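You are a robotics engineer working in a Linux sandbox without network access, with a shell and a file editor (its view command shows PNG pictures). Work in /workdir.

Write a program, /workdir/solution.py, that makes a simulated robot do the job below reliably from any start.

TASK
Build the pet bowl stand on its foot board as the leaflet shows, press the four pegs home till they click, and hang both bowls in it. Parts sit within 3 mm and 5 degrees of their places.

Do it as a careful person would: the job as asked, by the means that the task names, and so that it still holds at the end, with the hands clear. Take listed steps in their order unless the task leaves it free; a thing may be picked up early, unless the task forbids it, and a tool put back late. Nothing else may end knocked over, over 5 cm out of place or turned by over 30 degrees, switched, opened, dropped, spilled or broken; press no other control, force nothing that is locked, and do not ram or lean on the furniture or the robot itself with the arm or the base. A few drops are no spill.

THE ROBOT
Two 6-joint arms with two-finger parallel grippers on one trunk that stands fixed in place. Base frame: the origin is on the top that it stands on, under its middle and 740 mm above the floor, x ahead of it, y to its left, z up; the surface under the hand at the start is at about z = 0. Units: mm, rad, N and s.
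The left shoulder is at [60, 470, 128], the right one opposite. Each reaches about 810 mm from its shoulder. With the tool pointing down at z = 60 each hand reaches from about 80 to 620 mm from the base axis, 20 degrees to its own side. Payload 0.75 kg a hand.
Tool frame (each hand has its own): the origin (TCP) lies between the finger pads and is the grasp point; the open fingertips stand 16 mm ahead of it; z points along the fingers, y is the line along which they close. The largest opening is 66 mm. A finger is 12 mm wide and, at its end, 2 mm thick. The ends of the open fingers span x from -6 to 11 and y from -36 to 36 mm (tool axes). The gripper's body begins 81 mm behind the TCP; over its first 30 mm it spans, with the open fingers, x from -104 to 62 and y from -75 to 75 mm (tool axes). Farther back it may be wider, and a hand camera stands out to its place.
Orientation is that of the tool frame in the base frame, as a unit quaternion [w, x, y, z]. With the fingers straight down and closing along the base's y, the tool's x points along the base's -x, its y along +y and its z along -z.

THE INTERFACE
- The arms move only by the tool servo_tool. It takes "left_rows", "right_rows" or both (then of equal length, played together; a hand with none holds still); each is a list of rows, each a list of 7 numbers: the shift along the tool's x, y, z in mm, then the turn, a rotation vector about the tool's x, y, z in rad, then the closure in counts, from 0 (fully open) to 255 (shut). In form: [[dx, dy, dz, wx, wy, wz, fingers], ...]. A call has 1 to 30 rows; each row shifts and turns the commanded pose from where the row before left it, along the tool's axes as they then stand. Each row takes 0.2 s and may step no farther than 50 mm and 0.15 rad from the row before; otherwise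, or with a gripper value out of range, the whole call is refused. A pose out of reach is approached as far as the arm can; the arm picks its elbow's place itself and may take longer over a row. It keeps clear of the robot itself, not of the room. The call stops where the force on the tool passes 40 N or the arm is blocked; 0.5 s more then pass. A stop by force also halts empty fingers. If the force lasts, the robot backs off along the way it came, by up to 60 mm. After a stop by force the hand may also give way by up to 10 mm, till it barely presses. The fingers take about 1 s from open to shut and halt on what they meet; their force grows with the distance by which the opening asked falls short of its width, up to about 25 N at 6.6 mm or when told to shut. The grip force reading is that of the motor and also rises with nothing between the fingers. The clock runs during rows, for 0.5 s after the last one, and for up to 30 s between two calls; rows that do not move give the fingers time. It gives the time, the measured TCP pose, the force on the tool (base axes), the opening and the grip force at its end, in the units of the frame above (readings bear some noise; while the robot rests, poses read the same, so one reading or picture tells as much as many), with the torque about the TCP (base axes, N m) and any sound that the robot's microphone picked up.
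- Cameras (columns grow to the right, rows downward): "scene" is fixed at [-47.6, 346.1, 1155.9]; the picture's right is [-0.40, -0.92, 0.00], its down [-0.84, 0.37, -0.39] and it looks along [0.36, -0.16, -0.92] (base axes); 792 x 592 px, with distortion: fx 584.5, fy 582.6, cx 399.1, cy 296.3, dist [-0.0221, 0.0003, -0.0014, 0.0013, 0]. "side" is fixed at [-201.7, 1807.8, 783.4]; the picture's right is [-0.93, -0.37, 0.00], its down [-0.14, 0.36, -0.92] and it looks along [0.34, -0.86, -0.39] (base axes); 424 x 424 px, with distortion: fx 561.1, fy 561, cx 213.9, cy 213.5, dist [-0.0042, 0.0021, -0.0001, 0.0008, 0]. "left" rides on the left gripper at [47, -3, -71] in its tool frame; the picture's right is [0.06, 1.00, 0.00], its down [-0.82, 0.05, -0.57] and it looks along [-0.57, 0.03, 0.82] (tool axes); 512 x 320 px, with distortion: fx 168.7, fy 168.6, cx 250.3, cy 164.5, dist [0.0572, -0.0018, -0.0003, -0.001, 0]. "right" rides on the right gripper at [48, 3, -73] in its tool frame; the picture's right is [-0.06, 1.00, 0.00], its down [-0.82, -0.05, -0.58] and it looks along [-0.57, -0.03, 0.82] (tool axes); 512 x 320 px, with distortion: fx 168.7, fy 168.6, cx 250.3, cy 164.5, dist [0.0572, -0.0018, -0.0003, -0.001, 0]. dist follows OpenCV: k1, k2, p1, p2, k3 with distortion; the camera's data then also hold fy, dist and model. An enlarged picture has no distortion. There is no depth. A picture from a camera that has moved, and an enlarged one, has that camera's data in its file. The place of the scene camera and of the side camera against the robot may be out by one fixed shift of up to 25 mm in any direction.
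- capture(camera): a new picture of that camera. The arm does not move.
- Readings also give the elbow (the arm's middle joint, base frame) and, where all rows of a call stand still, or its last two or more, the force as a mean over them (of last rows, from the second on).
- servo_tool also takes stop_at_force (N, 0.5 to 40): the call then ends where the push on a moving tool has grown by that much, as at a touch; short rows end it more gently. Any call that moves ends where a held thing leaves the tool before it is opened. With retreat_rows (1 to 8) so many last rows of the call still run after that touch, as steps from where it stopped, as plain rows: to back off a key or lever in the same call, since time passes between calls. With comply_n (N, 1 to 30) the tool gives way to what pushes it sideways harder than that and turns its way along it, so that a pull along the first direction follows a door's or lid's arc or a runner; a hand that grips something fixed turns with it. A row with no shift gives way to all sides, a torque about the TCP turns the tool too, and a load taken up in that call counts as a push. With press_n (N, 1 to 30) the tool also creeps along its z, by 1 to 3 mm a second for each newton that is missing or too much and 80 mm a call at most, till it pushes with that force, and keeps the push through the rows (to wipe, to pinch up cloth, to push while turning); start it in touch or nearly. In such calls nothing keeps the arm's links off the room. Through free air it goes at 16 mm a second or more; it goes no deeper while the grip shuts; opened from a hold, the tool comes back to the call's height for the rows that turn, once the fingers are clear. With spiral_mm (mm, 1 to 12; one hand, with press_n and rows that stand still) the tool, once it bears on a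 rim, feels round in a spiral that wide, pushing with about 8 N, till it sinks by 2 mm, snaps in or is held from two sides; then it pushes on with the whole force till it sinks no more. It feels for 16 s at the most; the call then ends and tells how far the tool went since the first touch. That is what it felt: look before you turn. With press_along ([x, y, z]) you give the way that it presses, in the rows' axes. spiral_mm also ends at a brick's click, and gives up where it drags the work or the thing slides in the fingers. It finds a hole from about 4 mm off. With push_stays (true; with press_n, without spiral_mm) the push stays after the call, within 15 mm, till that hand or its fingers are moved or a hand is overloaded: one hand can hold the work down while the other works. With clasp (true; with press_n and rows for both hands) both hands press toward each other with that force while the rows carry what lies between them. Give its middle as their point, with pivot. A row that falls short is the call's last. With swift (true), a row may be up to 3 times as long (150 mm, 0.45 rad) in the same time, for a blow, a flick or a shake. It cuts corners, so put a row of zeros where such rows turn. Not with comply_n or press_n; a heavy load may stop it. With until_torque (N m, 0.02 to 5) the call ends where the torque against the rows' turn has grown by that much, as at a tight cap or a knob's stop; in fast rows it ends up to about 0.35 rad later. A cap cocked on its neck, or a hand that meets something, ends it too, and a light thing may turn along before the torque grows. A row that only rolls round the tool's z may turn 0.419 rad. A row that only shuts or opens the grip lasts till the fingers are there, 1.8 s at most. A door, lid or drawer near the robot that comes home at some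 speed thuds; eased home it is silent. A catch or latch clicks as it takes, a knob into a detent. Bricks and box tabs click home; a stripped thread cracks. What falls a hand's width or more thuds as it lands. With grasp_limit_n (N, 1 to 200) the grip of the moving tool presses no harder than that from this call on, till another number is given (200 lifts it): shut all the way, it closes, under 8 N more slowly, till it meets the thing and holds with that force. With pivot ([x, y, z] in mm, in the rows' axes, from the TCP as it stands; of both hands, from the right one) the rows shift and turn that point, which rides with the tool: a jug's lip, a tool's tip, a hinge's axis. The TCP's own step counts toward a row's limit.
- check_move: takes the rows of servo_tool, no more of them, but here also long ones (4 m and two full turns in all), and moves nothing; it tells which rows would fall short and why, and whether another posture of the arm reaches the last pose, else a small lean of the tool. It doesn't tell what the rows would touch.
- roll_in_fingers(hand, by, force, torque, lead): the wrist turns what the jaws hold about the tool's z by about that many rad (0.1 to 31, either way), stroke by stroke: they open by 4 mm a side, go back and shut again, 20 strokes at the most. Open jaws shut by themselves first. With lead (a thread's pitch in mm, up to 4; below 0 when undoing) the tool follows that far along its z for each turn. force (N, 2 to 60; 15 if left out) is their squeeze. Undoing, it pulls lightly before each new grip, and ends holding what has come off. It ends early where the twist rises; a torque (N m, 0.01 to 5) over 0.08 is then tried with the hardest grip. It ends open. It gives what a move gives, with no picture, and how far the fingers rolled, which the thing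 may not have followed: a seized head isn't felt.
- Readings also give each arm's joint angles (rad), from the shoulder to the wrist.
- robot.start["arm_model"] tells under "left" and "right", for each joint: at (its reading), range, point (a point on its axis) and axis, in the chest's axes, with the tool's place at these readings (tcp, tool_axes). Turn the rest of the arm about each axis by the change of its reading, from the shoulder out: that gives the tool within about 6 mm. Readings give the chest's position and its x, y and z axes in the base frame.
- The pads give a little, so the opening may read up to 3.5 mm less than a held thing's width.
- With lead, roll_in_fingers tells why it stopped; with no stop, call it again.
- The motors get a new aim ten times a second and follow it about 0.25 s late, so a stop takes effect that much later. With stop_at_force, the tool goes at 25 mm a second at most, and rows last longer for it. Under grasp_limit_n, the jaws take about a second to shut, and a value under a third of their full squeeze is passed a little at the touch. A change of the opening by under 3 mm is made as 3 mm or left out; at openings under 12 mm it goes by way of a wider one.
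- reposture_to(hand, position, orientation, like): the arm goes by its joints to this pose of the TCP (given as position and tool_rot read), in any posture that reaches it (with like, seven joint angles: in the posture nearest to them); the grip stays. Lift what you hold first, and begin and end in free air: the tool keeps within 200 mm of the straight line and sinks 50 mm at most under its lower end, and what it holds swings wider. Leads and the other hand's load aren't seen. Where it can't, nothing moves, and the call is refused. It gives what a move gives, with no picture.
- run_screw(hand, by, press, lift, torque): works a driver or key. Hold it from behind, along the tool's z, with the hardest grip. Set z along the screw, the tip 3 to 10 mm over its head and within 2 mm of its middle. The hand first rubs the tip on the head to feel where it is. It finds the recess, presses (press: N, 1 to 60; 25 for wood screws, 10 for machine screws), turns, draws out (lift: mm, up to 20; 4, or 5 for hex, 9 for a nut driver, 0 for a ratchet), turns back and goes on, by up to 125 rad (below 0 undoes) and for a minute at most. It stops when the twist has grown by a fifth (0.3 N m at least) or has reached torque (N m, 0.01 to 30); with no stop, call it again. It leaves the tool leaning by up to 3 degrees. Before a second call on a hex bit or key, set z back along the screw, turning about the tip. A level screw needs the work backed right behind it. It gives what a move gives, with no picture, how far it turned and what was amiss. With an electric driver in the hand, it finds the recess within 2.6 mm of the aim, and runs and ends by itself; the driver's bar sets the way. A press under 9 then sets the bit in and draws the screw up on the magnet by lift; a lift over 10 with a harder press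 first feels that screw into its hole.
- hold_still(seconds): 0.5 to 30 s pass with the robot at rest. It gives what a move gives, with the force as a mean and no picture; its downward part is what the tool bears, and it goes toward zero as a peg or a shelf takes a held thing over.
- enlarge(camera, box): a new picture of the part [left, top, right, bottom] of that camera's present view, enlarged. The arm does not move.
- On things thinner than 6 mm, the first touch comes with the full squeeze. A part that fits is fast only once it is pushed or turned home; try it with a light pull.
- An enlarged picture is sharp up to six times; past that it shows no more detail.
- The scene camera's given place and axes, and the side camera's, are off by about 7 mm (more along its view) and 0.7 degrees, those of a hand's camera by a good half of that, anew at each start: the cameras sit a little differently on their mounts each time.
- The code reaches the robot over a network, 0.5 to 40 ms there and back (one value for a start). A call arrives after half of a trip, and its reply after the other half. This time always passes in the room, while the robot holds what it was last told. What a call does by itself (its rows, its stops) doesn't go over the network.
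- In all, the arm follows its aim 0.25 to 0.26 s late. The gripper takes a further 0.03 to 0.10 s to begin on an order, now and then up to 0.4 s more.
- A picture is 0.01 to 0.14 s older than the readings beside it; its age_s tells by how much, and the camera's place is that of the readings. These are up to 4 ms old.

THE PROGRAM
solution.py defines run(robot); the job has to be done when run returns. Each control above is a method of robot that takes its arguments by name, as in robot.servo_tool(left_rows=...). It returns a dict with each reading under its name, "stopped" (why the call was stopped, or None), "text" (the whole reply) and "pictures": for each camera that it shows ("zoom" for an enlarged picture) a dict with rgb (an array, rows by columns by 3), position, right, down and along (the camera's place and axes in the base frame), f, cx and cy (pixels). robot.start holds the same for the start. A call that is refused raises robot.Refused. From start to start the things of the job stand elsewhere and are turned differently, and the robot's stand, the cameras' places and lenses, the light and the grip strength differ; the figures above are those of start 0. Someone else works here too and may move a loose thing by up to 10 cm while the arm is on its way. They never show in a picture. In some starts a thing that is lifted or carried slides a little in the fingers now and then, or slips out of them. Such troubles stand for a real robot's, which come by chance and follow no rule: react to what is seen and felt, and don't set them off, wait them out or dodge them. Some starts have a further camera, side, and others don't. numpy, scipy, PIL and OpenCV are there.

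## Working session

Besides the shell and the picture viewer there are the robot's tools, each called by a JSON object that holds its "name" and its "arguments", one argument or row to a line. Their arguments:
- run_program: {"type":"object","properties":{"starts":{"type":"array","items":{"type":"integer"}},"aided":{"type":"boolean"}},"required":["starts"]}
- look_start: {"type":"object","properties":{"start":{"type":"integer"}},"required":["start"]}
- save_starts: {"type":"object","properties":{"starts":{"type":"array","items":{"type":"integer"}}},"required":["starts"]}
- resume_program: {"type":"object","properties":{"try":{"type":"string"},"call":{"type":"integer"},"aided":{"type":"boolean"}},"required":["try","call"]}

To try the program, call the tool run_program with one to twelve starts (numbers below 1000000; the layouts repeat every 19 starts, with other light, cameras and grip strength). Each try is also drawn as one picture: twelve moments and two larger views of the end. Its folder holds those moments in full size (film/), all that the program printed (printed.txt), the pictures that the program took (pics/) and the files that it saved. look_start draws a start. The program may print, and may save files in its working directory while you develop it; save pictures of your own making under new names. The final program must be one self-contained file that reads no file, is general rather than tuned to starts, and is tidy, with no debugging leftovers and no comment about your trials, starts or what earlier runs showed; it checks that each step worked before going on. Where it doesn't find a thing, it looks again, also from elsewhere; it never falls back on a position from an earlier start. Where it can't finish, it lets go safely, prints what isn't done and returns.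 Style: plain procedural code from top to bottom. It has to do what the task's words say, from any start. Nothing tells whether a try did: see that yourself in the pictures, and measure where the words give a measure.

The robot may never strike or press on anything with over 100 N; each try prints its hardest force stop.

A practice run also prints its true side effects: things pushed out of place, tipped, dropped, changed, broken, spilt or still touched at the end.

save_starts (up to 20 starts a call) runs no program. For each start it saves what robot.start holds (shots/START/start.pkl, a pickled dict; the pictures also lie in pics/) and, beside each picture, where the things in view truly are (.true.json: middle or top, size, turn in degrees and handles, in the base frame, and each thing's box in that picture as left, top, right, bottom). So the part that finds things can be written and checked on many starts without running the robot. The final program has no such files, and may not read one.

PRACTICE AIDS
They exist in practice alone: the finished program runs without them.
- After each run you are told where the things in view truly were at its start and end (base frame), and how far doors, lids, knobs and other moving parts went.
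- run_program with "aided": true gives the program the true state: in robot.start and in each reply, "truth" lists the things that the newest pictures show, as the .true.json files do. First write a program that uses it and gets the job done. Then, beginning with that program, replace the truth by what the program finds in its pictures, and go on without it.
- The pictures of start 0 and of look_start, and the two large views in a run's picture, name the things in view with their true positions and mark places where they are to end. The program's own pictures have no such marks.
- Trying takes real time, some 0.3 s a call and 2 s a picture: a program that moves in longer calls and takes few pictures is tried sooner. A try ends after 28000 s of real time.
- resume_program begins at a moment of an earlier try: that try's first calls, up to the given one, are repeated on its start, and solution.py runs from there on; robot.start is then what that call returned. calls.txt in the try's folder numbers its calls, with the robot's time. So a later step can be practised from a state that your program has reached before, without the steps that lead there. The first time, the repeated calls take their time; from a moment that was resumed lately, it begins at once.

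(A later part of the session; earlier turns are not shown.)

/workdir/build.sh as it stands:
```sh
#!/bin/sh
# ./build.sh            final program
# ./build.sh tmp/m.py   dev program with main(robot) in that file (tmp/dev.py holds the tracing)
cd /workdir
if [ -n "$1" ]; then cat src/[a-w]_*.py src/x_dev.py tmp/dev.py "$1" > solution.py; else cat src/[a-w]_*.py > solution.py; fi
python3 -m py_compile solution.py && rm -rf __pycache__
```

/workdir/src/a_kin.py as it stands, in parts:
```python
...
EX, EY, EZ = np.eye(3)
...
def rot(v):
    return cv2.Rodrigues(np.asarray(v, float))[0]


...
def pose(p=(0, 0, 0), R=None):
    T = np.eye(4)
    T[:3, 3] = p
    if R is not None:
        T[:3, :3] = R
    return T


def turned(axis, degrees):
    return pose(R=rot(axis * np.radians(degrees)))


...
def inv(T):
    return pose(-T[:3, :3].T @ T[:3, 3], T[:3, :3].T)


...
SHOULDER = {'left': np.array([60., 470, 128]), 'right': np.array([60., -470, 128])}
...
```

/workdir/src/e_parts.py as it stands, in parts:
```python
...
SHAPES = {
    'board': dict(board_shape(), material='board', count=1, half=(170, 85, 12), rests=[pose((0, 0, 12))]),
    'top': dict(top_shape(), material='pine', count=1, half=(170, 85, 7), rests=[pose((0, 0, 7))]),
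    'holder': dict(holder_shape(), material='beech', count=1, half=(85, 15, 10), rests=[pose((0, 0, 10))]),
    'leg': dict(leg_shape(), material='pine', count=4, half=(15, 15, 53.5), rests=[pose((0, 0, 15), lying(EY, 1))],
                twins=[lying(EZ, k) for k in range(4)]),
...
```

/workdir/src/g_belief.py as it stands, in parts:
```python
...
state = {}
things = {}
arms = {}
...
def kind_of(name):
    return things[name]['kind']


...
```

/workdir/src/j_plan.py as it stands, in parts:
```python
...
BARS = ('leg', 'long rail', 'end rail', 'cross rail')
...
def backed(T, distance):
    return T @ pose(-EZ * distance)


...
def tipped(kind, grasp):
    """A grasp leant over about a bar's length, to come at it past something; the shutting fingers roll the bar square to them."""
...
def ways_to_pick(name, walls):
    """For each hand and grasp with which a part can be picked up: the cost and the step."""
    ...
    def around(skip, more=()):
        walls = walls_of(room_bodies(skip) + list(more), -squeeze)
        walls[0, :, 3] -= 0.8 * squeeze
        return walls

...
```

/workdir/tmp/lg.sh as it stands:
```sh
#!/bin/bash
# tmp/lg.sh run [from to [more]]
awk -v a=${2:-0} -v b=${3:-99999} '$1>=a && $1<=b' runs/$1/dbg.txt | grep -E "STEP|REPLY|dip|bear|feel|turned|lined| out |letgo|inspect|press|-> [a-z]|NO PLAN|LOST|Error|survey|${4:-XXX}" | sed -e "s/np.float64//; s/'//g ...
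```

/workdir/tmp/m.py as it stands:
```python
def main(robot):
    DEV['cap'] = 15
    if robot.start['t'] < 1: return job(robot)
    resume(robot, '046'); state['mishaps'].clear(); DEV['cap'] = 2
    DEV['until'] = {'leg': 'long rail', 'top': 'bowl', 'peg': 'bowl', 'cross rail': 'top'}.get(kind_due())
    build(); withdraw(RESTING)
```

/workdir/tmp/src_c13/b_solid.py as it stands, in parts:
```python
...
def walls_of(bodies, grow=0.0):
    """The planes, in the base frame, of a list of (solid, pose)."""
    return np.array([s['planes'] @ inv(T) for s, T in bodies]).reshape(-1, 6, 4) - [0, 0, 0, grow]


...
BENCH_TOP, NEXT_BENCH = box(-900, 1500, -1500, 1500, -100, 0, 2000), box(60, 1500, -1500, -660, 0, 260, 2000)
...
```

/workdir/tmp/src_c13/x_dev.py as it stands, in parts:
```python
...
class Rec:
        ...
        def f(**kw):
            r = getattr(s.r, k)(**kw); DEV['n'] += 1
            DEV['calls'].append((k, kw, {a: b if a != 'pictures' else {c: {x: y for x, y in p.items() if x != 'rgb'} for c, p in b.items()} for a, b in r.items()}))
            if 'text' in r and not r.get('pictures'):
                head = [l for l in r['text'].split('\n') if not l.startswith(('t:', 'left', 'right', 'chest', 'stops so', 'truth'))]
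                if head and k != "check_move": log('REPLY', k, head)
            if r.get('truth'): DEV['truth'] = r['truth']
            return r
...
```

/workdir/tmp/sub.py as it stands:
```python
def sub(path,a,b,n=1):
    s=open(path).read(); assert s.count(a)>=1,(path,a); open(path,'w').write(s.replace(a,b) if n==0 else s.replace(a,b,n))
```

{"name": "run_program", "arguments": {
  "starts": [292,297,298,299,300,301,302,303],
  "aided": false
}}

```text
start 292: the program ran to its end; ended at 1286 s after 1210 calls; force stops 0; side effects: none; picture: runs/046_start292/film.png
truly, at the start (base frame, mm): foot board middle [158.0, 231.0, 12.0], turned 31.0 degrees; stand leg middle [134.0, -141.0, 15.0], turned 178.0 degrees; stand leg middle [217.0, -193.0, 15.0], turned -154.0 degrees; stand leg middle [303.0, -207.0, 15.0], turned 173.0 degrees; stand leg middle [389.0, -120.0, 15.0], turned 177.0 degrees; long rail middle [457.0, 207.0, 14.0], turned -98.0 degrees; end rail middle [268.0, 645.0, 14.0], turned 156.0 degrees; long rail middle [387.0, 153.0, 14.0], turned -88.0 degrees; end rail middle [422.0, 628.0, 14.0], turned -1.0 degrees; narrow cross rail middle [340.0, -330.0, 10.0], turned -27.0 degrees; two-hole stand top middle [360.0, 508.0, 7.0], turned -2.0 degrees; steel pet bowl middle [258.0, -30.0, 20.0], turned -99.0 degrees; steel pet bowl middle [499.0, -65.0, 20.0], turned -96.0 degrees; dark peg middle [392.0, 363.0, 7.0], turned 76.0 degrees; dark peg middle [535.0, 61.0, 7.0], turned -76.0 degrees; dark peg middle [561.0, 406.0, 7.0], turned 41.0 degrees
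truly, at the end (base frame, mm): foot board middle [158.0, 231.0, 12.0], turned 31.0 degrees; stand leg middle [0.0, 212.0, 60.0], turned -59.0 degrees; stand leg middle [68.0, 99.0, 60.0], turned 31.0 degrees; stand leg middle [248.0, 362.0, 60.0], turned -149.0 degrees; long rail middle [124.0, 287.0, 100.0], turned -149.0 degrees; end rail middle [282.0, 305.0, 100.0], turned 121.0 degrees; long rail middle [192.0, 174.0, 100.0], turned 31.0 degrees; end rail middle [34.0, 156.0, 100.0], turned -59.0 degrees; narrow cross rail middle [158.0, 230.0, 104.0], turned 121.0 degrees; two-hole stand top middle [158.0, 230.0, 121.0], turned -149.0 degrees; steel pet bowl middle [219.0, 266.0, 111.0], turned -65.0 degrees; steel pet bowl middle [99.0, 193.0, 111.0], turned -68.0 degrees; dark peg middle [316.0, 249.0, 119.0], turned -138.0 degrees; dark peg middle [68.0, 99.0, 119.0], turned 154.0 degrees; dark peg middle [0.0, 212.0, 119.0], turned 57.0 degrees; dark peg middle [248.0, 362.0, 119.0], turned -175.0 degrees
leg 3 pass slipped out
The stand is built and both bowls hang in it.
seated 16 cpu 139 wall 1766

start 297: the program ran to its end; ended at 1342 s after 1256 calls; force stops 0; side effects: none; picture: runs/046_start297/film.png
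truly, at the start (base frame, mm): foot board middle [338.0, 109.0, 12.0], turned -92.0 degrees; stand leg middle [182.0, -300.0, 15.0], turned -140.0 degrees; stand leg middle [279.0, -266.0, 15.0], turned -161.0 degrees; stand leg middle [376.0, -335.0, 15.0], turned -160.0 degrees; stand leg middle [465.0, -308.0, 15.0], turned 172.0 degrees; long rail middle [468.0, 123.0, 14.0], turned -93.0 degrees; end rail middle [385.0, 529.0, 14.0], turned 174.0 degrees; long rail middle [505.0, 105.0, 14.0], turned -90.0 degrees; end rail middle [535.0, 558.0, 14.0], turned 74.0 degrees; narrow cross rail middle [528.0, -157.0, 10.0], turned 64.0 degrees; two-hole stand top middle [380.0, 397.0, 7.0], turned 0.0 degrees; steel pet bowl middle [151.0, -35.0, 20.0], turned 83.0 degrees; steel pet bowl middle [399.0, -167.0, 20.0], turned -87.0 degrees; dark peg middle [540.0, -71.0, 7.0], turned 179.0 degrees; dark peg middle [638.0, -135.0, 7.0], turned -73.0 degrees; dark peg middle [653.0, -229.0, 7.0], turned -51.0 degrees
truly, at the end (base frame, mm): foot board middle [338.0, 109.0, 12.0], turned -92.0 degrees; stand leg middle [410.0, 251.0, 60.0], turned 177.0 degrees; stand leg middle [397.0, -39.0, 60.0], turned 87.0 degrees; stand leg middle [265.0, -33.0, 60.0], turned -3.0 degrees; stand leg middle [278.0, 257.0, 60.0], turned -93.0 degrees; long rail middle [271.0, 112.0, 100.0], turned -93.0 degrees; end rail middle [332.0, -36.0, 100.0], turned -2.0 degrees; long rail middle [404.0, 106.0, 100.0], turned 87.0 degrees; end rail middle [344.0, 254.0, 100.0], turned -3.0 degrees; narrow cross rail middle [338.0, 109.0, 104.0], turned 177.0 degrees; two-hole stand top middle [338.0, 110.0, 121.0], turned -92.0 degrees; steel pet bowl middle [341.0, 179.0, 111.0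], turned -129.0 degrees; steel pet bowl middle [334.0, 38.0, 111.0], turned -89.0 degrees; dark peg middle [265.0, -33.0, 119.0], turned -86.0 degrees; dark peg middle [410.0, 251.0, 119.0], turned -128.0 degrees; dark peg middle [278.0, 257.0, 119.0], turned -75.0 degrees
leg 2 place not in its seat
The stand is built and both bowls hang in it.
seated 16 cpu 150 wall 1688

start 298: the program ran to its end; ended at 1227 s after 1175 calls; force stops 0; side effects: none; picture: runs/046_start298/film.png
truly, at the start (base frame, mm): foot board middle [322.0, 15.0, 12.0], turned -91.0 degrees; stand leg middle [220.0, -430.0, 15.0], turned 175.0 degrees; stand leg middle [303.0, -463.0, 15.0], turned -161.0 degrees; stand leg middle [371.0, -415.0, 15.0], turned -159.0 degrees; stand leg middle [456.0, -401.0, 15.0], turned -178.0 degrees; long rail middle [452.0, -35.0, 14.0], turned -92.0 degrees; end rail middle [611.0, 410.0, 14.0], turned -121.0 degrees; long rail middle [504.0, -4.0, 14.0], turned -84.0 degrees; end rail middle [270.0, 497.0, 14.0], turned 27.0 degrees; narrow cross rail middle [577.0, -428.0, 10.0], turned 93.0 degrees; two-hole stand top middle [334.0, 324.0, 7.0], turned -1.0 degrees; steel pet bowl middle [216.0, -252.0, 20.0], turned -5.0 degrees; steel pet bowl middle [414.0, -253.0, 20.0], turned 1.0 degrees; dark peg middle [553.0, -209.0, 7.0], turned 27.0 degrees; dark peg middle [539.0, 170.0, 7.0], turned 49.0 degrees; dark peg middle [464.0, 186.0, 7.0], turned 142.0 degrees
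truly, at the end (base frame, mm): foot board middle [322.0, 15.0, 12.0], turned -91.0 degrees; stand leg middle [385.0, -132.0, 61.0], turned 89.0 degrees; stand leg middle [391.0, 158.0, 61.0], turned 179.0 degrees; stand leg middle [254.0, -129.0, 61.0], turned -1.0 degrees; stand leg middle [259.0, 161.0, 61.0], turned -91.0 degrees; long rail middle [256.0, 16.0, 100.0], turned -91.0 degrees; end rail middle [320.0, -131.0, 100.0], turned -1.0 degrees; long rail middle [389.0, 13.0, 100.0], turned 89.0 degrees; end rail middle [325.0, 159.0, 100.0], turned -1.0 degrees; narrow cross rail middle [323.0, 14.0, 104.0], turned 179.0 degrees; two-hole stand top middle [322.0, 14.0, 121.0], turned 89.0 degrees; steel pet bowl middle [323.0, 85.0, 111.0], turned -52.0 degrees; steel pet bowl middle [321.0, -55.0, 111.0], turned -30.0 degrees; dark peg middle [385.0, -132.0, 119.0], turned -96.0 degrees; dark peg middle [391.0, 158.0, 119.0], turned -123.0 degrees; dark peg middle [259.0, 161.0, 119.0], turned -178.0 degrees
The stand is built and both bowls hang in it.
seated 16 cpu 136 wall 1713

start 299: the program ran to its end; ended at 1210 s after 1162 calls; force stops 0; side effects: none; picture: runs/046_start299/film.png
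truly, at the start (base frame, mm): foot board middle [316.0, 190.0, 12.0], turned -92.0 degrees; stand leg middle [156.0, -125.0, 15.0], turned 160.0 degrees; stand leg middle [288.0, -214.0, 15.0], turned -170.0 degrees; stand leg middle [350.0, -252.0, 15.0], turned -175.0 degrees; stand leg middle [425.0, -206.0, 15.0], turned -154.0 degrees; long rail middle [463.0, 172.0, 14.0], turned -86.0 degrees; end rail middle [140.0, 257.0, 14.0], turned -44.0 degrees; long rail middle [505.0, 205.0, 14.0], turned -90.0 degrees; end rail middle [444.0, 713.0, 14.0], turned -24.0 degrees; narrow cross rail middle [500.0, -331.0, 10.0], turned 1.0 degrees; two-hole stand top middle [404.0, 529.0, 7.0], turned 0.0 degrees; steel pet bowl middle [301.0, -71.0, 20.0], turned -83.0 degrees; steel pet bowl middle [457.0, -70.0, 20.0], turned -90.0 degrees; dark peg middle [452.0, 396.0, 7.0], turned -101.0 degrees; dark peg middle [517.0, 388.0, 7.0], turned -78.0 degrees; dark peg middle [508.0, -229.0, 7.0], turned -104.0 degrees
truly, at the end (base frame, mm): foot board middle [316.0, 190.0, 12.0], turned -92.0 degrees; stand leg middle [254.0, 337.0, 60.0], turned -92.0 degrees; stand leg middle [386.0, 333.0, 60.0], turned 178.0 degrees; stand leg middle [246.0, 47.0, 60.0], turned -2.0 degrees; stand leg middle [378.0, 43.0, 60.0], turned 88.0 degrees; long rail middle [250.0, 192.0, 100.0], turned -92.0 degrees; end rail middle [312.0, 45.0, 100.0], turned 178.0 degrees; long rail middle [382.0, 188.0, 100.0], turned 88.0 degrees; end rail middle [320.0, 335.0, 100.0], turned -2.0 degrees; narrow cross rail middle [316.0, 190.0, 104.0], turned 178.0 degrees; two-hole stand top middle [316.0, 190.0, 121.0], turned -92.0 degrees; steel pet bowl middle [317.0, 260.0, 111.0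], turned -57.0 degrees; steel pet bowl middle [313.0, 120.0, 111.0], turned -138.0 degrees; dark peg middle [254.0, 337.0, 119.0], turned -160.0 degrees; dark peg middle [378.0, 43.0, 119.0], turned 171.0 degrees; dark peg middle [246.0, 47.0, 119.0], turned -113.0 degrees
The stand is built and both bowls hang in it.
seated 16 cpu 125 wall 1676

start 300: the program ran to its end; ended at 1206 s after 1187 calls; force stops 0; side effects: none; picture: runs/046_start300/film.png
truly, at the start (base frame, mm): foot board middle [196.0, 74.0, 12.0], turned -94.0 degrees; stand leg middle [143.0, -231.0, 15.0], turned -151.0 degrees; stand leg middle [247.0, -396.0, 15.0], turned -176.0 degrees; stand leg middle [365.0, -406.0, 15.0], turned 174.0 degrees; stand leg middle [441.0, -367.0, 15.0], turned -162.0 degrees; long rail middle [469.0, 108.0, 14.0], turned -94.0 degrees; end rail middle [218.0, 522.0, 14.0], turned 115.0 degrees; long rail middle [412.0, -128.0, 14.0], turned 0.0 degrees; end rail middle [540.0, 530.0, 14.0], turned 138.0 degrees; narrow cross rail middle [605.0, -338.0, 10.0], turned 166.0 degrees; two-hole stand top middle [395.0, 350.0, 7.0], turned 0.0 degrees; steel pet bowl middle [296.0, -225.0, 20.0], turned -91.0 degrees; steel pet bowl middle [455.0, -215.0, 20.0], turned -90.0 degrees; dark peg middle [351.0, 18.0, 7.0], turned 67.0 degrees; dark peg middle [374.0, 124.0, 7.0], turned 78.0 degrees; dark peg middle [675.0, -225.0, 7.0], turned -13.0 degrees
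truly, at the end (base frame, mm): foot board middle [196.0, 74.0, 12.0], turned -95.0 degrees; stand leg middle [251.0, -76.0, 61.0], turned 86.0 degrees; stand leg middle [273.0, 214.0, 61.0], turned 176.0 degrees; stand leg middle [119.0, -65.0, 61.0], turned -4.0 degrees; stand leg middle [142.0, 224.0, 61.0], turned -94.0 degrees; long rail middle [130.0, 79.0, 100.0], turned -95.0 degrees; end rail middle [185.0, -70.0, 100.0], turned -5.0 degrees; long rail middle [262.0, 69.0, 100.0], turned 85.0 degrees; end rail middle [208.0, 219.0, 100.0], turned 176.0 degrees; narrow cross rail middle [197.0, 74.0, 104.0], turned -5.0 degrees; two-hole stand top middle [197.0, 75.0, 121.0], turned -95.0 degrees; steel pet bowl middle [190.0, 4.0, 111.0], turned -125.0 degrees; steel pet bowl middle [202.0, 145.0, 111.0], turned 69.0 degrees; dark peg middle [142.0, 224.0, 119.0], turned -173.0 degrees; dark peg middle [273.0, 214.0, 119.0], turned -155.0 degrees; dark peg middle [251.0, -76.0, 119.0], turned -166.0 degrees
The stand is built and both bowls hang in it.
seated 16 cpu 126 wall 1920

start 301: the program ran to its end; ended at 1355 s after 1254 calls; force stops 0; side effects: none; picture: runs/046_start301/film.png
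truly, at the start (base frame, mm): foot board middle [321.0, 114.0, 12.0], turned -95.0 degrees; stand leg middle [145.0, -233.0, 15.0], turned -152.0 degrees; stand leg middle [278.0, -343.0, 15.0], turned 175.0 degrees; stand leg middle [370.0, -356.0, 15.0], turned 178.0 degrees; stand leg middle [438.0, -326.0, 15.0], turned 179.0 degrees; long rail middle [452.0, 92.0, 14.0], turned -88.0 degrees; end rail middle [181.0, 357.0, 14.0], turned -95.0 degrees; long rail middle [493.0, 131.0, 14.0], turned -88.0 degrees; end rail middle [493.0, 568.0, 14.0], turned 74.0 degrees; narrow cross rail middle [613.0, -334.0, 10.0], turned 51.0 degrees; two-hole stand top middle [386.0, 408.0, 7.0], turned 179.0 degrees; steel pet bowl middle [276.0, -164.0, 20.0], turned -86.0 degrees; steel pet bowl middle [481.0, -176.0, 20.0], turned -86.0 degrees; dark peg middle [539.0, 273.0, 7.0], turned -79.0 degrees; dark peg middle [505.0, -69.0, 7.0], turned -129.0 degrees; dark peg middle [558.0, 83.0, 25.0], turned -90.0 degrees
truly, at the end (base frame, mm): foot board middle [321.0, 114.0, 12.0], turned -95.0 degrees; stand leg middle [375.0, -36.0, 60.0], turned 85.0 degrees; stand leg middle [399.0, 253.0, 60.0], turned 175.0 degrees; stand leg middle [267.0, 264.0, 60.0], turned -95.0 degrees; stand leg middle [243.0, -25.0, 60.0], turned -5.0 degrees; long rail middle [255.0, 119.0, 100.0], turned -95.0 degrees; end rail middle [309.0, -31.0, 100.0], turned 175.0 degrees; long rail middle [387.0, 108.0, 100.0], turned 85.0 degrees; end rail middle [333.0, 258.0, 100.0], turned -5.0 degrees; narrow cross rail middle [321.0, 114.0, 104.0], turned 175.0 degrees; two-hole stand top middle [321.0, 114.0, 121.0], turned -95.0 degrees; steel pet bowl middle [315.0, 44.0, 111.0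], turned -136.0 degrees; steel pet bowl middle [327.0, 184.0, 111.0], turned 100.0 degrees; dark peg middle [267.0, 264.0, 119.0], turned -144.0 degrees; dark peg middle [375.0, -36.0, 120.0], turned -140.0 degrees; dark peg middle [243.0, -25.0, 119.0], turned -65.0 degrees
peg 3 pick not there
cross rail place not in its seat
no plan cross rail
cross rail pick not there
The stand is built and both bowls hang in it.
seated 16 cpu 169 wall 1855

start 302: the program ran to its end; ended at 1257 s after 1175 calls; force stops 0; side effects: none; picture: runs/046_start302/film.png
truly, at the start (base frame, mm): foot board middle [285.0, 89.0, 12.0], turned -89.0 degrees; stand leg middle [143.0, -241.0, 15.0], turned 158.0 degrees; stand leg middle [293.0, -341.0, 15.0], turned 176.0 degrees; stand leg middle [383.0, -326.0, 15.0], turned -170.0 degrees; stand leg middle [453.0, -319.0, 15.0], turned -173.0 degrees; long rail middle [435.0, 111.0, 14.0], turned 93.0 degrees; end rail middle [280.0, 512.0, 14.0], turned 1.0 degrees; long rail middle [502.0, 105.0, 14.0], turned -95.0 degrees; end rail middle [362.0, 570.0, 14.0], turned -163.0 degrees; narrow cross rail middle [462.0, -132.0, 10.0], turned 87.0 degrees; two-hole stand top middle [334.0, 388.0, 7.0], turned -3.0 degrees; steel pet bowl middle [299.0, -169.0, 20.0], turned -86.0 degrees; steel pet bowl middle [566.0, -280.0, 20.0], turned -2.0 degrees; dark peg middle [570.0, 359.0, 7.0], turned -91.0 degrees; dark peg middle [541.0, -16.0, 7.0], turned 118.0 degrees; dark peg middle [415.0, -128.0, 7.0], turned -38.0 degrees
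truly, at the end (base frame, mm): foot board middle [285.0, 90.0, 12.0], turned -88.0 degrees; stand leg middle [355.0, -53.0, 61.0], turned 92.0 degrees; stand leg middle [223.0, -57.0, 61.0], turned 2.0 degrees; stand leg middle [346.0, 237.0, 61.0], turned -178.0 degrees; stand leg middle [214.0, 233.0, 61.0], turned -88.0 degrees; long rail middle [351.0, 92.0, 100.0], turned 92.0 degrees; end rail middle [280.0, 235.0, 100.0], turned 2.0 degrees; long rail middle [219.0, 88.0, 100.0], turned -88.0 degrees; end rail middle [289.0, -55.0, 100.0], turned 2.0 degrees; narrow cross rail middle [285.0, 90.0, 104.0], turned -178.0 degrees; two-hole stand top middle [285.0, 90.0, 121.0], turned -88.0 degrees; steel pet bowl middle [287.0, 19.0, 111.0], turned -129.0 degrees; steel pet bowl middle [282.0, 158.0, 111.0], turned 125.0 degrees; dark peg middle [346.0, 237.0, 119.0], turned -137.0 degrees; dark peg middle [223.0, -57.0, 119.0], turned -33.0 degrees; dark peg middle [355.0, -53.0, 119.0], turned 170.0 degrees
The stand is built and both bowls hang in it.
seated 16 cpu 134 wall 1682

start 303: the program ran to its end; ended at 644 s after 626 calls; force stops 0; side effects: none; picture: runs/046_start303/film.png
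truly, at the start (base frame, mm): foot board middle [202.0, 110.0, 12.0], turned -70.0 degrees; stand leg middle [203.0, -318.0, 15.0], turned -163.0 degrees; stand leg middle [275.0, -332.0, 15.0], turned -152.0 degrees; stand leg middle [338.0, -216.0, 15.0], turned -171.0 degrees; stand leg middle [436.0, -325.0, 15.0], turned 178.0 degrees; long rail middle [461.0, 90.0, 14.0], turned -91.0 degrees; end rail middle [184.0, 391.0, 14.0], turned -97.0 degrees; long rail middle [503.0, 102.0, 14.0], turned -89.0 degrees; end rail middle [342.0, 581.0, 14.0], turned -163.0 degrees; narrow cross rail middle [621.0, -273.0, 10.0], turned 89.0 degrees; two-hole stand top middle [395.0, 400.0, 7.0], turned 0.0 degrees; steel pet bowl middle [166.0, -170.0, 20.0], turned 90.0 degrees; steel pet bowl middle [475.0, -152.0, 20.0], turned -84.0 degrees; dark peg middle [385.0, -52.0, 7.0], turned -68.0 degrees; dark peg middle [372.0, 44.0, 7.0], turned 154.0 degrees; dark peg middle [560.0, 240.0, 7.0], turned 38.0 degrees
truly, at the end (base frame, mm): foot board middle [202.0, 110.0, 12.0], turned -70.0 degrees; stand leg middle [314.0, -4.0, 61.0], turned 110.0 degrees; stand leg middle [91.0, 224.0, 61.0], turned -70.0 degrees; stand leg middle [190.0, -49.0, 61.0], turned 20.0 degrees; stand leg middle [215.0, 269.0, 61.0], turned -160.0 degrees; long rail middle [140.0, 88.0, 100.0], turned -70.0 degrees; end rail middle [252.0, -27.0, 100.0], turned -160.0 degrees; long rail middle [265.0, 132.0, 100.0], turned 110.0 degrees; end rail middle [154.0, 246.0, 100.0], turned -160.0 degrees; narrow cross rail middle [682.0, -270.0, 10.0], turned 93.0 degrees; two-hole stand top middle [395.0, 400.0, 7.0], turned 0.0 degrees; steel pet bowl middle [166.0, -170.0, 20.0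], turned 90.0 degrees; steel pet bowl middle [475.0, -152.0, 20.0], turned -84.0 degrees; dark peg middle [385.0, -52.0, 7.0], turned -68.0 degrees; dark peg middle [316.0, 268.0, 7.0], turned 121.0 degrees; dark peg middle [560.0, 240.0, 7.0], turned 38.0 degrees
leg 2 pass slipped out
no plan cross rail
no plan cross rail
no plan cross rail
Not built in: cross rail, top, peg, peg, peg, peg, bowl, bowl
seated 8 cpu 87 wall 768
```

```bash
cd /workdir && tmp/lg.sh 046_start303 540 99999 'enter|look_for|part |close_in' | cut -c1-170 | tail -50; ls runs/046_start303/ck_*; sed -n 94,330p src/j_plan.py
```

```text
545 581 close_in left end rail 1 . 34.5 -> None 
548 584 STEP place left 7 40.8 [(left, 60)] 0.7 cpu 0
565 600 lined 54.0 tilt 5 [[-2.1 1.6 40.3] [-2.6 0.4 32.1]] [ 0.1 4.2 -0.6]
566 602 dip 9.1 [[-1.7 0.4 29.7] [-2.2 -0.7 22.0]] [-1.2 4. -0.5] F [-3.1, 8.6, -1.7]
568 602 out [1 0] 0 [[-1.5 0.3 29.4] [-2.0 -0.8 22.1]] [-1.4 3.8 -0.5]
576 606 lined -54.0 tilt 6 [[1.5 0.7 32.5] [0.9 0.3 24.1]] [-0.3 4.4 -0.2]
577 607 dip 9.5 [[1.8 -0.2 23.0] [1.2 -0.7 14.5]] [-1.2 4.4 -0.2] F [1.6, -3.2, 4.1]
579 607 out [0 0] 0 [[1.7 -0.3 22.9] [1.1 -0.7 14.5]] [-1.3 4.4 -0.2]
582 610 out [0 0] 0 [[-0.5 0.2 12.1] [-0.7 0.1 11.2]] [-0.1 0.4 -0.1]
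585 612 out [0 0] 0 [[0.1 -0.0 2.5] [-0.1 -0.1 2.1]] [-0.1 0.2 -0. ]
585 612 letgo [[0.1 -0.0 2.5] [-0.1 -0.1 2.1]] [-0.1 0.2 -0. ] F [4.1, -10.0, 3.2]
591 616 inspect True [[-0.4 -0.6 0.4] [-0.5 -0.4 0.4]] [-2.1 -0. 0.1] sd [0.3 0.3 0.3 0.7 0.4 0.2]
591 616 STEP pick right cross rail 42 [(right, 3), (left, 2)] 2.2 cpu 2
596 627 close_in right cross rail . 42 -> lies otherwise 
596 627 pick . -> lies otherwise 
596 627 NO PLAN cross rail
607 635 survey . -> . cpu 1.4
607 635 look_for . -> None cpu 1.4
607 635 NO PLAN cross rail
616 635 survey . -> . cpu 1.4
616 635 look_for . -> None cpu 1.4
616 635 NO PLAN cross rail
625 635 survey . -> . cpu 1.4
625 635 look_for . -> None cpu 1.4
626 644 part board [201.3 112. 11.5] [0. 0. 1.] None 
626 644 part holder [556.9 108.6 10.2] [ 0. -0. 1.] None 
626 644 part cross rail [ 682.4 -266. 6.7] [ 0. -0. 1.] None 
626 644 part end rail 1 [251.4 -24.1 99.7] [ 0. -0. 1.] board 
626 644 part long rail 1 [263.5 135.2 99.5] [ 0. -0. 1.] board 
626 644 part leg 1 [189.3 -47. 60.5] [-0. 0. 1.] board 
626 644 part top [392.1 402.2 7. ] [-0. 0. 1.] None 
626 644 part leg 2 [213.8 271. 60. ] [0. 0. 1.] board 
626 644 part long rail 2 [140.2 89.3 100.1] [ 0. -0.1 1. ] board 
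626 644 part end rail 2 [151.9 248.3 99.7] [ 0. -0. 1.] board 
626 644 part leg 3 [ 89.8 225.5 60.5] [-0. -0. 1.] board 
626 644 part leg 4 [313.4 -1.7 60. ] [0. 0. 1.] board 
626 644 part bowl 1 [ 473.1 -148. 20.5] [ 0. -0. 1.] None 
626 644 part bowl 2 [ 165.9 -167.2 20.4] [-0. -0. 1.] None 
626 644 part peg 1 [ 361. -109.3 7.3] [-1. -0. 0.2] None 
626 644 part peg 2 [384.3 -48.6 7.3] [-1. 0. 0.2] None 
626 644 part peg 3 [313.5 270.8 7.3] [-1. -0. 0.2] None 
626 644 part peg 4 [557.4 243.7 7.2] [-1. 0. 0.2] None 
runs/046_start303/ck_100.pkl
runs/046_start303/ck_112.pkl
runs/046_start303/ck_116.pkl
runs/046_start303/ck_129.pkl
runs/046_start303/ck_161.pkl
runs/046_start303/ck_173.pkl
runs/046_start303/ck_187.pkl
runs/046_start303/ck_227.pkl
runs/046_start303/ck_238.pkl
runs/046_start303/ck_254.pkl
runs/046_start303/ck_290.pkl
runs/046_start303/ck_301.pkl
runs/046_start303/ck_315.pkl
runs/046_start303/ck_348.pkl
runs/046_start303/ck_359.pkl
runs/046_start303/ck_414.pkl
runs/046_start303/ck_427.pkl
runs/046_start303/ck_477.pkl
runs/046_start303/ck_488.pkl
runs/046_start303/ck_537.pkl
runs/046_start303/ck_548.pkl
runs/046_start303/ck_57.pkl
runs/046_start303/ck_591.pkl
runs/046_start303/ck_596.pkl
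runs/046_start303/ck_607.pkl
runs/046_start303/ck_616.pkl
runs/046_start303/ck_626.pkl
runs/046_start303/ck_67.pkl
runs/046_start303/ck_75.pkl
runs/046_start303/ck_86.pkl

# ---------------------------------------------------------------- planning a part's way into its seat

STANDOFF = 65


def backed(T, distance):
    return T @ pose(-EZ * distance)


def raised(T, height):
    return pose(EZ * height) @ T


def tilt_of(T):
    return np.degrees(np.arccos(np.clip(-T[2, 2], -1, 1)))


def strain(q):
    """How awkward a posture is: stretched out, or with the wrist straight, folded or wrung."""
    return (3 * max(0, 0.95 - q[2]) + 2 * max(0, 0.7 - q[4]) + 3 * max(0, q[4] - 1.85)
            + 0.5 * max(0, abs(q[3]) - 0.8) + 0.2 * max(0, abs(q[5]) - 2))


def stances(hand, grasp, poses, lift, fuss):
    """The ways a hand can reach a part at one of these poses, back off and lift it, as (cost, pose's number, postures), best first."""
    found = []
    for i, P in enumerate(poses):
        T = P @ grasp['T']
        q = solve(hand, T) if tilt_of(T) < 53 and abs(T[2, 1]) < grasp['roll'] else None
        others = [] if q is None else [solve(hand, U, q, 0.07) for U in (backed(T, STANDOFF), raised(T, lift))]
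        if others and all(o is not None and np.abs(o - q).max() < 0.8 for o in others):
            cost = grasp['cost'] + fuss * (tilt_of(T) / 45) ** 2 + 2 * T[2, 1] ** 2 + max(map(strain, [q] + others))
            found.append((cost, i, [q] + others))
    return sorted(found, key=lambda f: f[0])


def crowding(hand, grasp, postures, walls):
    """The widest opening for which there is room at the postures, and what the lack of room costs."""
    bodies = [arm_bodies(hand, q, 66) for q in postures]
    body = min(clearance(b[1:2] + b[10:], walls, 22) for b in bodies)
    for extra in (28, 18, 11) if body > 7 else ():
        opening = min(66, grasp.get('span', grasp['width']) + extra)
        fingers = arm_bodies(hand, postures[0], opening)[2:10]
        tips, sides = clearance(fingers, walls, 8), clearance([(s, raised(T, 5)) for s, T in fingers], walls, 8)
        if tips > 0.3 and sides > min(4, extra / 5) and min(off_pedestal(hand, q, opening) for q in postures) > 3:
            return opening, (22 - body) / 20 + (28 - extra) / 30
    return None, np.inf


def best_stance(hand, grasp, poses, lift, fuss, walls):
    """The least costly stance for which there is room: (cost, pose's number, opening), or None."""
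    best = None
    for cost, i, postures in stances(hand, grasp, poses, lift, fuss)[:12]:
        if best is None or cost < best[0]:
            opening, more = crowding(hand, grasp, postures, walls)
            if opening and (best is None or cost + more < best[0]):
                best = cost + more, i, opening
    return best


def meeting(name, giver, held_by, taken_by, walls):
    """The cost of passing a part from one hand to the other, and its pose for that."""
    G = {giver: held_by['T'], OTHER[giver]: taken_by['T']}
    wide = [min(66, g['width'] + 24) for g in (held_by, taken_by)]
    room = min(clearance(hand_bodies(backed(held_by['T'], a), wide[0] if a else held_by['width']),
                         walls_of(hand_bodies(backed(taken_by['T'], b), wide[1])), 18) for a, b in ((0, 0), (0, 30), (5, 0), (30, 0)))
    across, down = G['right'][:3, 2] - G['left'][:3, 2], G['right'][:3, 2] + G['left'][:3, 2]
    if room < 8 or np.linalg.norm(across) < 0.5:
        return np.inf, None
    middle = (G['left'][:3, 3] + G['right'][:3, 3]) / 2
    centred, found = inv(facing(middle, -down + 1e-3 * G['left'][:3, 0], across)), []
    for x, y, z, pitch, roll in itertools.product((270, 350), (0, -70, 70), (220, 290), (0, -30, 25), (0, -20, 20)):
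        M = pose((x, y, z)) @ turned(EY, pitch) @ turned(EX, roll) @ centred
        qs = [(hand, solve(hand, backed(M @ G[hand], d), None, 0.15)) for hand in SIDE for d in (0, STANDOFF)]
        if all(q is not None for _, q in qs) and all(np.abs(qs[k][1] - qs[k + 1][1]).max() < 0.8 for k in (0, 2)):
            found.append((sum(strain(q) for _, q in qs) / 2 + z / 1000 + abs(pitch) / 300 + abs(roll) / 200, M, qs))
    for cost, M, qs in sorted(found, key=lambda f: f[0])[:25]:
        apart = clearance(arm_bodies(*qs[0], 66)[:2], walls_of(arm_bodies(*qs[2], 66)))
        if apart > 30 and clearance(part_bodies(name, M), walls) > 30 and all(room_at(hand, q, walls, 66) > 30 for hand, q in qs):
            return 0.8 + cost + (18 - room) / 15, M
    return np.inf, None


def over_ground(name, T):
    """Tells if a part at T is over what is known to be bench."""
    footprint = apply(T @ inv(locate(name)), corners_of(name))[:, :2]
    return all(cv2.pointPolygonTest(state['ground'], (float(x), float(y)), True) > -15 for x, y in footprint)


def free_spots(name, walls):
    """Poses in which a part could be put down on the bench, well clear of the rest."""
    rng, shape, spots = np.random.default_rng(len(state['mishaps'])), SHAPES[kind_of(name)], []
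    rests = [rest @ pose(R=R) for rest in shape['rests'] for R in shape.get('twins', [np.eye(3)])]
    for x, y, yaw in rng.uniform((130, -380, 0), (540, 600, 360), (3000, 3)):
        M = pose((x, y, 0)) @ turned(EZ, yaw) @ rests[len(spots) % len(rests)]
        if len(spots) < 200 + 40 * len(rests) and over_ground(name, M) and clearance(part_bodies(name, M), walls[1:], 30) >= 30:
            spots.append(M)
    return spots


def alike_turns(kind):
    return [pose(R=R) for R in ALIKE.get(kind, [np.eye(3)])]


def empty_seats(kind):
    return [index for index, seat in enumerate(SEATS) if seat['kind'] == kind and index not in state['seated']]


def loose_parts(*kinds):
    return [name for name in parts(*kinds) if not things[name]['lost'] and name not in state['seated'].values()]


def still_to_come(kind, own=False):
    """The solids of the parts that are yet to be built in before those of a kind; with own, of those too."""
    count = [seat['kind'] for seat in SEATS].index(kind) + own * SHAPES[kind]['count']
    return [(s, seat_pose(i) @ U) for i in range(count) if i not in state['seated'] for s, U in HULLS[SEATS[i]['kind']]]


def shunned(*key):
    return state['mishaps'].get(key, 0)


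def tipped(kind, grasp):
    """A grasp leant over about a bar's length, to come at it past something; the shutting fingers roll the bar square to them."""
    G, thickness, found = backed(grasp['T'], 3.5), np.sum(np.sort(SHAPES[kind]['half'])[:2]) * 2 - grasp['width'], []
    for lean in np.radians((12, -12, 22, -22)):
        roll = pose(R=rot(lean * (EZ if kind == 'leg' else EX)))
        found.append(dict(grasp, T=roll @ G, rolls=inv(G) @ roll @ G, span=grasp['width'] * np.cos(lean) + thickness * abs(np.sin(lean)),
                          cost=grasp['cost'] + 0.7 + abs(lean)))
    return found


def ways_to_pick(name, walls):
    """For each hand and grasp with which a part can be picked up: the cost and the step."""
    kind, found = kind_of(name), {}
    turns, cramped = alike_turns(kind), kind in BARS and clearance(part_bodies(name), walls[1:], 70) < 70
    for hand, (g, square) in itertools.product(SIDE, enumerate(GRASPS[kind])):
        near = np.linalg.norm((locate(name)[:3, 3] - SHOULDER[hand])[:2]) < 260
        for grasp in [square] + (tipped(kind, square) if cramped and near else []):
            best = best_stance(hand, grasp, [locate(name) @ S for S in turns], 50, 0.4, walls)
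            if best:
                found[hand, g] = best[0] + shunned(name, hand, g) + shunned(name), dict(
                    do='pick', hand=hand, name=name, grasp=dict(grasp, T=turns[best[1]] @ grasp['T']), opening=best[2], blame=(name, hand, g))
                break
    return found


def ways_to_place(kind, grasps, nodes, walls):
    """The same for putting a part of a kind into an empty seat. Awkward seats are favoured, as they only get harder."""
    found, turns = {}, alike_turns(kind)
    for index in empty_seats(kind):
        poses = [raised(seat_pose(index), LET_GO_ABOVE.get(kind, 0)) @ S for S in turns]
        options = {node: best_stance(node[0], grasps[node[1]], poses, SEATS[index]['depth'] + 30, 1.5, walls) for node in nodes}
        options = {node: best for node, best in options.items() if best}
        for node, (cost, i, opening) in options.items():
            cost += shunned(index, node[0]) - 1.5 * min(options.values())[0]
            if node not in found or cost < found[node][0]:
                found[node] = cost, dict(do='place', hand=node[0], seat=index, turn=inv(turns[i]), opening=opening, blame=(index, node[0]))
    return found


def hemmed_in(name, own=False):
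    """Tells if a part lies so close to the board that the growing stand (with own: with the parts of its kind) will put it out of reach."""
    later = walls_of(still_to_come(kind_of(name), own), 8)
    return (clearance(part_bodies(name), later, 200) < 200 and not ways_to_pick(name, np.concatenate([walls_of(room_bodies([name])), later])))


def plan(names, squeeze=0):
    """The first step of the best way to bring one of these like parts into a seat, or None if there is no way.

    A way is a chain of (hand, grasp), linked by passing the part on or by putting it down. A part whose turn has not
    come yet is only put down where it will be easy to get. With squeeze, the hands may come so much closer to things."""
    name, kind = names[0], kind_of(names[0])
    grasps, turns, holder, later = list(GRASPS[kind]), alike_turns(kind), things[name]['parent'], still_to_come(kind)

    def around(skip, more=()):
        walls = walls_of(room_bodies(skip) + list(more), -squeeze)
        walls[0, :, 3] -= 0.8 * squeeze
        return walls

    room = around([name] if holder or len(names) == 1 else [], later)
    nodes, starts = list(itertools.product(SIDE, range(len(grasps)))), {}
    if holder:
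        grasps.append(dict(grasps[0], T=inv(things[name]['T']), width=arms[holder]['width'], cost=0))
        starts[holder, len(grasps) - 1] = 0, None
    for other in () if holder else names:
        for node, option in ways_to_pick(other, around([other])).items():
            starts[node] = min(option, starts.get(node, option), key=lambda o: o[0])
    ends = ways_to_place(kind, grasps, nodes + list(starts) * bool(holder), room)
    spots = functools.cache(lambda: free_spots(name, room))

    @functools.cache
    def on_bench(node):
        found = {}
        for cost, i, postures in stances(node[0], grasps[node[1]], [M @ S for M in spots() for S in turns], 50, 0.4):
            found.setdefault(i // len(turns), (cost, i % len(turns), postures))
        return found

    @functools.cache
    def room_on_bench(node, i):
        return crowding(node[0], grasps[node[1]], on_bench(node)[i][2], room)

    @functools.cache
    def link(a, b):
        options = [(np.inf, None)]
        for S in turns if a[0] != b[0] and kind in BARS and not later else ():
            taken_by = dict(grasps[b[1]], T=S @ grasps[b[1]]['T'])
            cost, M = meeting(name, a[0], grasps[a[1]], taken_by, room)
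            options.append((cost, dict(do='pass', hand=a[0], at=M, grasp=taken_by, blame=(kind, b))))
        shared = sorted(on_bench(a).keys() & on_bench(b).keys(), key=lambda i: on_bench(a)[i][0] + on_bench(b)[i][0])
        for i in shared[:20]:
            cost = 0.8 + on_bench(a)[i][0] + on_bench(b)[i][0]
            if cost < min(option[0] for option in options) and room_on_bench(a, i)[0]:
                options.append((cost + room_on_bench(a, i)[1] + room_on_bench(b, i)[1], dict(
                    do='put down', hand=a[0], at=spots()[i] @ turns[on_bench(a)[i][1]], opening=room_on_bench(a, i)[0], blame=(kind, b))))
        cost, step = min(options, key=lambda option: option[0])
        return cost + shunned(kind, b) + 0.4 * things[name]['handled'], step

    best = min([(starts[a][0] + ends[a][0], [a]) for a in starts if a in ends and not later], default=(np.inf, None))
    chains = [(starts[a][0] + ends[b][0] + 1.0, [a, b]) for a in starts for b in ends if a != b or later]
    for relay in (False, True):
        if relay:
            chains = [(starts[a][0] + ends[b][0] + grasps[m[1]]['cost'] + 2.0, [a, m, b]) for a in starts for b in ends for m in nodes]
        before = link.cache_info().currsize
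        for bound, chain in sorted(chains, key=lambda c: c[0]):
            if bound >= best[0] or link.cache_info().currsize - before > (40 if best[1] else 500):
                break
            cost = starts[chain[0]][0] + ends[chain[-1]][0]
            for a, b in zip(chain, chain[1:]):
                cost += link(a, b)[0] if cost < best[0] else 0
            if cost < best[0]:
                best = cost, chain
    cost, chain = best
    return chain and dict(starts[chain[0]][1] or (link(*chain[:2]) if len(chain) > 1 else ends[chain[0]])[1], cost=cost, chain=chain)
```

```bash
cd /workdir && python3 -c "
import cv2
im=cv2.imread('runs/046_start303/film.png'); print(im.shape); cv2.imwrite('tmp/o.png',im[600:,:640])"
```

```text
(1000, 1280, 3)
```

View /workdir/tmp/o.png

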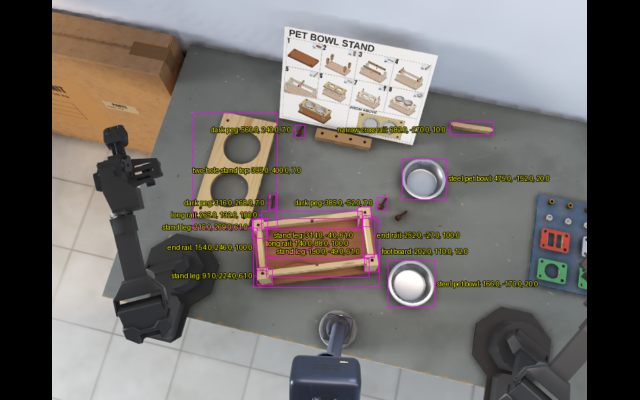

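```bash
cd /workdir && sed -n 1,40p tmp/pk.py | cut -c1-160; cat > tmp/cover.py <<'E'
import sys,pickle,glob,time
src=''.join(open(f).read() for f in sorted(glob.glob('src/[a-w]_*.py'))); exec(src)
s,t,a,n=pickle.load(open('runs/046_start303/ck_596.pkl','rb'))
state.update(s); things.update(t); arms.update(a); state['mishaps'].clear()
kw=eval(sys.argv[1]); sq=3 if kw else 0
walls=walls_of([(BENCH_TOP,np.eye(4))]*2,-0.2*sq)
for name in sys.argv[2:]:
    kind=kind_of(name); things[name]['parent']=None
    for k,rest in enumerate(SHAPES[kind]['rests']):
        row=[]
        for yaw in ((0,30,60,75,90) if kind not in('peg','leg') else (0,30,60,90,120,150,180)) if kind!='bowl' else (0,):
            ok=0
            for r in range(560,790,10):
                things[name]['T']=pose(SHOULDER['right']*[1,1,0])@turned(EZ,10)@pose((r,0,0))@turned(EZ,yaw)@rest
                if ways_to_pick(name,walls,*kw): ok=r
                else: break
            row.append('%d:%d'%(yaw,ok))
        print(name,k,*row,flush=True)
E
time python3 tmp/cover.py '()' 'cross rail' 'end rail 1' 'long rail 1' 'leg 1' 'peg 1' 'bowl 1' top
```

```text
exec(open('tmp/meas.py').read())
import pickle,copy
def picmap(run):
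    """call number -> picture path"""
    calls=pickle.load(open('runs/%s/calls.pkl'%run,'rb')); fs=sorted(glob.glob('runs/%s/pics/*.json'%run),key=lambda f:int(f.split('/')[-1].split('_')[0]))
    J=[(f,json.load(open(f))) for f in fs]; out={}; j=0
    for n,(k,kw,r) in enumerate(calls,1):
        if k in('capture','enlarge'):
            p=list(r['pictures'].values())[0]
            for i in range(j,len(J)):
                d=J[i][1]
                if abs(d['f']-p['f'])<.2 and abs(d['cx']-p['cx'])<.2 and np.abs(np.array(d['position'])-p['position']).max()<.11: out[n]=(J[i][0][:-5]+'.png',kw
    return out
def getview(run,n,M={}):
    if run not in M: M[run]=picmap(run),pickle.load(open(sorted(glob.glob('runs/%s/ck_*.pkl'%run))[0],'rb'))[0]['lens']
    f,cam=M[run][0][n]
    return dict(as_view(pic(f)),grey=M[run][1][cam]['grey'],frame=cam+' camera',raw=pic(f)['rgb'])
def ck(run,n):
    s,t,a,_=pickle.load(open('runs/%s/ck_%d.pkl'%(run,n),'rb'))
    for d,e in ((state,s),(things,t),(arms,a)): d.clear(); d.update(e)
def tw(T):
    x=untwist(T); return np.r_[x[:3],np.degrees(x[3:])]
np.set_printoptions(suppress=True,precision=2,linewidth=180)
_ck=ck
def ck(run,n):
    """checkpoints before run 044 hold the leaflet in the room's frame"""
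    if int(run[:3])<44:
        _ck(run,min(int(f.split('_')[-1][:-4]) for f in glob.glob('runs/%s/ck_*.pkl'%run))); C=inv(locate('scene camera'))
    _ck(run,n)
    if int(run[:3])<44: state['fixtures']=[(s,C@T) for s,T in state['fixtures']]
cross rail 0 0:740 30:720 60:660 75:610 90:580
cross rail 1 0:740 30:720 60:660 75:610 90:580
end rail 1 0 0:740 30:720 60:660 75:610 90:580
end rail 1 1 0:740 30:720 60:660 75:610 90:580
long rail 1 0 0:770 30:750 60:660 75:610 90:580
long rail 1 1 0:770 30:750 60:660 75:620 90:590
leg 1 0 0:730 30:710 60:650 90:580 120:650 150:720 180:740
peg 1 0 0:710 30:700 60:670 90:640 120:670 150:720 180:730
bowl 1 0 0:770
top 0 0:580 30:640 60:690 75:710 90:710
real	0m10.074s
user	0m10.189s
sys	0m0.044s
```

```bash
cd /workdir && mv tmp/meas.py tmp/offs.py && cat src/tools.py && cat > tmp/meas.py <<'E'
import glob,json,sys
exec(''.join(open(f).read() for f in sorted(glob.glob('src/[a-w]_*.py'))))
exec(open('src/tools.py').read())
E
cp -r src tmp/src_c15a; cat > tmp/e.py <<'E'
from sub import sub
sub('src/j_plan.py', '''def tipped(kind, grasp):
    """A grasp leant over about a bar's length, to come at it past something; the shutting fingers roll the bar square to them."""
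    G, thickness, found = backed(grasp['T'], 3.5), np.sum(np.sort(SHAPES[kind]['half'])[:2]) * 2 - grasp['width'], []
    for lean in np.radians((12, -12, 22, -22)):
        roll = pose(R=rot(lean * (EZ if kind == 'leg' else EX)))
        found.append(dict(grasp, T=roll @ G, rolls=inv(G) @ roll @ G, span=grasp['width'] * np.cos(lean) + thickness * abs(np.sin(lean)),
                          cost=grasp['cost'] + 0.7 + abs(lean)))
    return found


def ways_to_pick(name, walls):
    """For each hand and grasp with which a part can be picked up: the cost and the step."""
''', '''def tipped(kind, grasp, leans):
    """A grasp leant over about a part's length, to come at it past something or from afar; the shutting fingers roll a bar square to them."""
    if kind not in BARS:
        return [dict(grasp, T=turned(EZ, lean) @ backed(grasp['T'], lean / 15), roll=0.6, cost=grasp['cost'] + 0.7 + lean / 57)
                for lean in leans if kind == 'peg']
    thickness, found = np.sum(np.sort(SHAPES[kind]['half'])[:2]) * 2 - grasp['width'], []
    for lean, way in itertools.product(np.radians(leans), (1, -1)):
        G, roll = backed(grasp['T'], max(3.5, 14 * lean - 2)), pose(R=rot(way * lean * (EZ if kind == 'leg' else EX)))
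        found.append(dict(grasp, T=roll @ G, rolls=inv(G) @ roll @ G, span=grasp['width'] * np.cos(lean) + thickness * np.sin(lean),
                          roll=0.6, cost=grasp['cost'] + 0.7 + lean))
    return found


def ways_to_pick(name, walls, anyhow=False):
    """For each hand and grasp with which a part can be picked up: the cost and the step. Anyhow, it may be taken leant over."""
''')
sub('src/j_plan.py', '''        for grasp in [square] + (tipped(kind, square) if cramped and near else []):''', '''        for grasp in [square] + tipped(kind, square, (12, 22, 32) if anyhow else (12, 22) if cramped and near else ()):''')
sub('src/j_plan.py', "ways_to_pick(other, around([other])).items()", "ways_to_pick(other, around([other]), squeeze > 0).items()")
E
PYTHONPATH=tmp python3 tmp/e.py; time python3 tmp/cover.py '(True,)' 'cross rail' 'end rail 1' 'long rail 1' 'leg 1' 'peg 1'
```

```text
import pickle, numpy as np, cv2
from PIL import Image
np.set_printoptions(precision=2,suppress=True,linewidth=200)
def mosaic(ims,cols,path,size=None,labels=None):
    if size is None: size=(ims[0].shape[1],ims[0].shape[0])
    w,h=size; rows=(len(ims)+cols-1)//cols
    M=np.zeros((rows*h,cols*w,3),np.uint8)
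    for i,im in enumerate(ims):
        s=min(w/im.shape[1],h/im.shape[0]); im=cv2.resize(np.ascontiguousarray(im),(int(im.shape[1]*s),int(im.shape[0]*s)),interpolation=cv2.INTER_AREA if s<1 else cv2.INTER_CUBIC)
        if labels: cv2.putText(im,str(labels[i]),(4,14),0,0.5,(255,0,255),1)
        M[i//cols*h:i//cols*h+im.shape[0],i%cols*w:i%cols*w+im.shape[1]]=im
    Image.fromarray(M).save(path)
cross rail 0 0:740 30:760 60:740 75:720 90:710
cross rail 1 0:740 30:740 60:690 75:680 90:670
end rail 1 0 0:740 30:770 60:740 75:720 90:710
end rail 1 1 0:740 30:740 60:690 75:650 90:630
long rail 1 0 0:770 30:780 60:750 75:720 90:710
long rail 1 1 0:770 30:770 60:700 75:650 90:630
leg 1 0 0:730 30:750 60:710 90:710 120:710 150:760 180:750
peg 1 0 0:710 30:720 60:690 90:690 120:700 150:740 180:740
real	0m58.082s
user	0m57.732s
sys	0m0.047s
```

```bash
cd /workdir && cat >> tmp/meas.py <<'E'
def pic(f):
    d=json.load(open(f[:-4]+'.json')); d['rgb']=np.array(Image.open(f).convert('RGB')); return d
E
./build.sh tmp/m.py; sed -n 594,598p runs/046_start303/calls.txt
```

```text
594 625.4 s enlarge
595 626.9 s servo_tool
596 626.9 s capture
597 633.9 s servo_tool
598 635.4 s servo_tool
```

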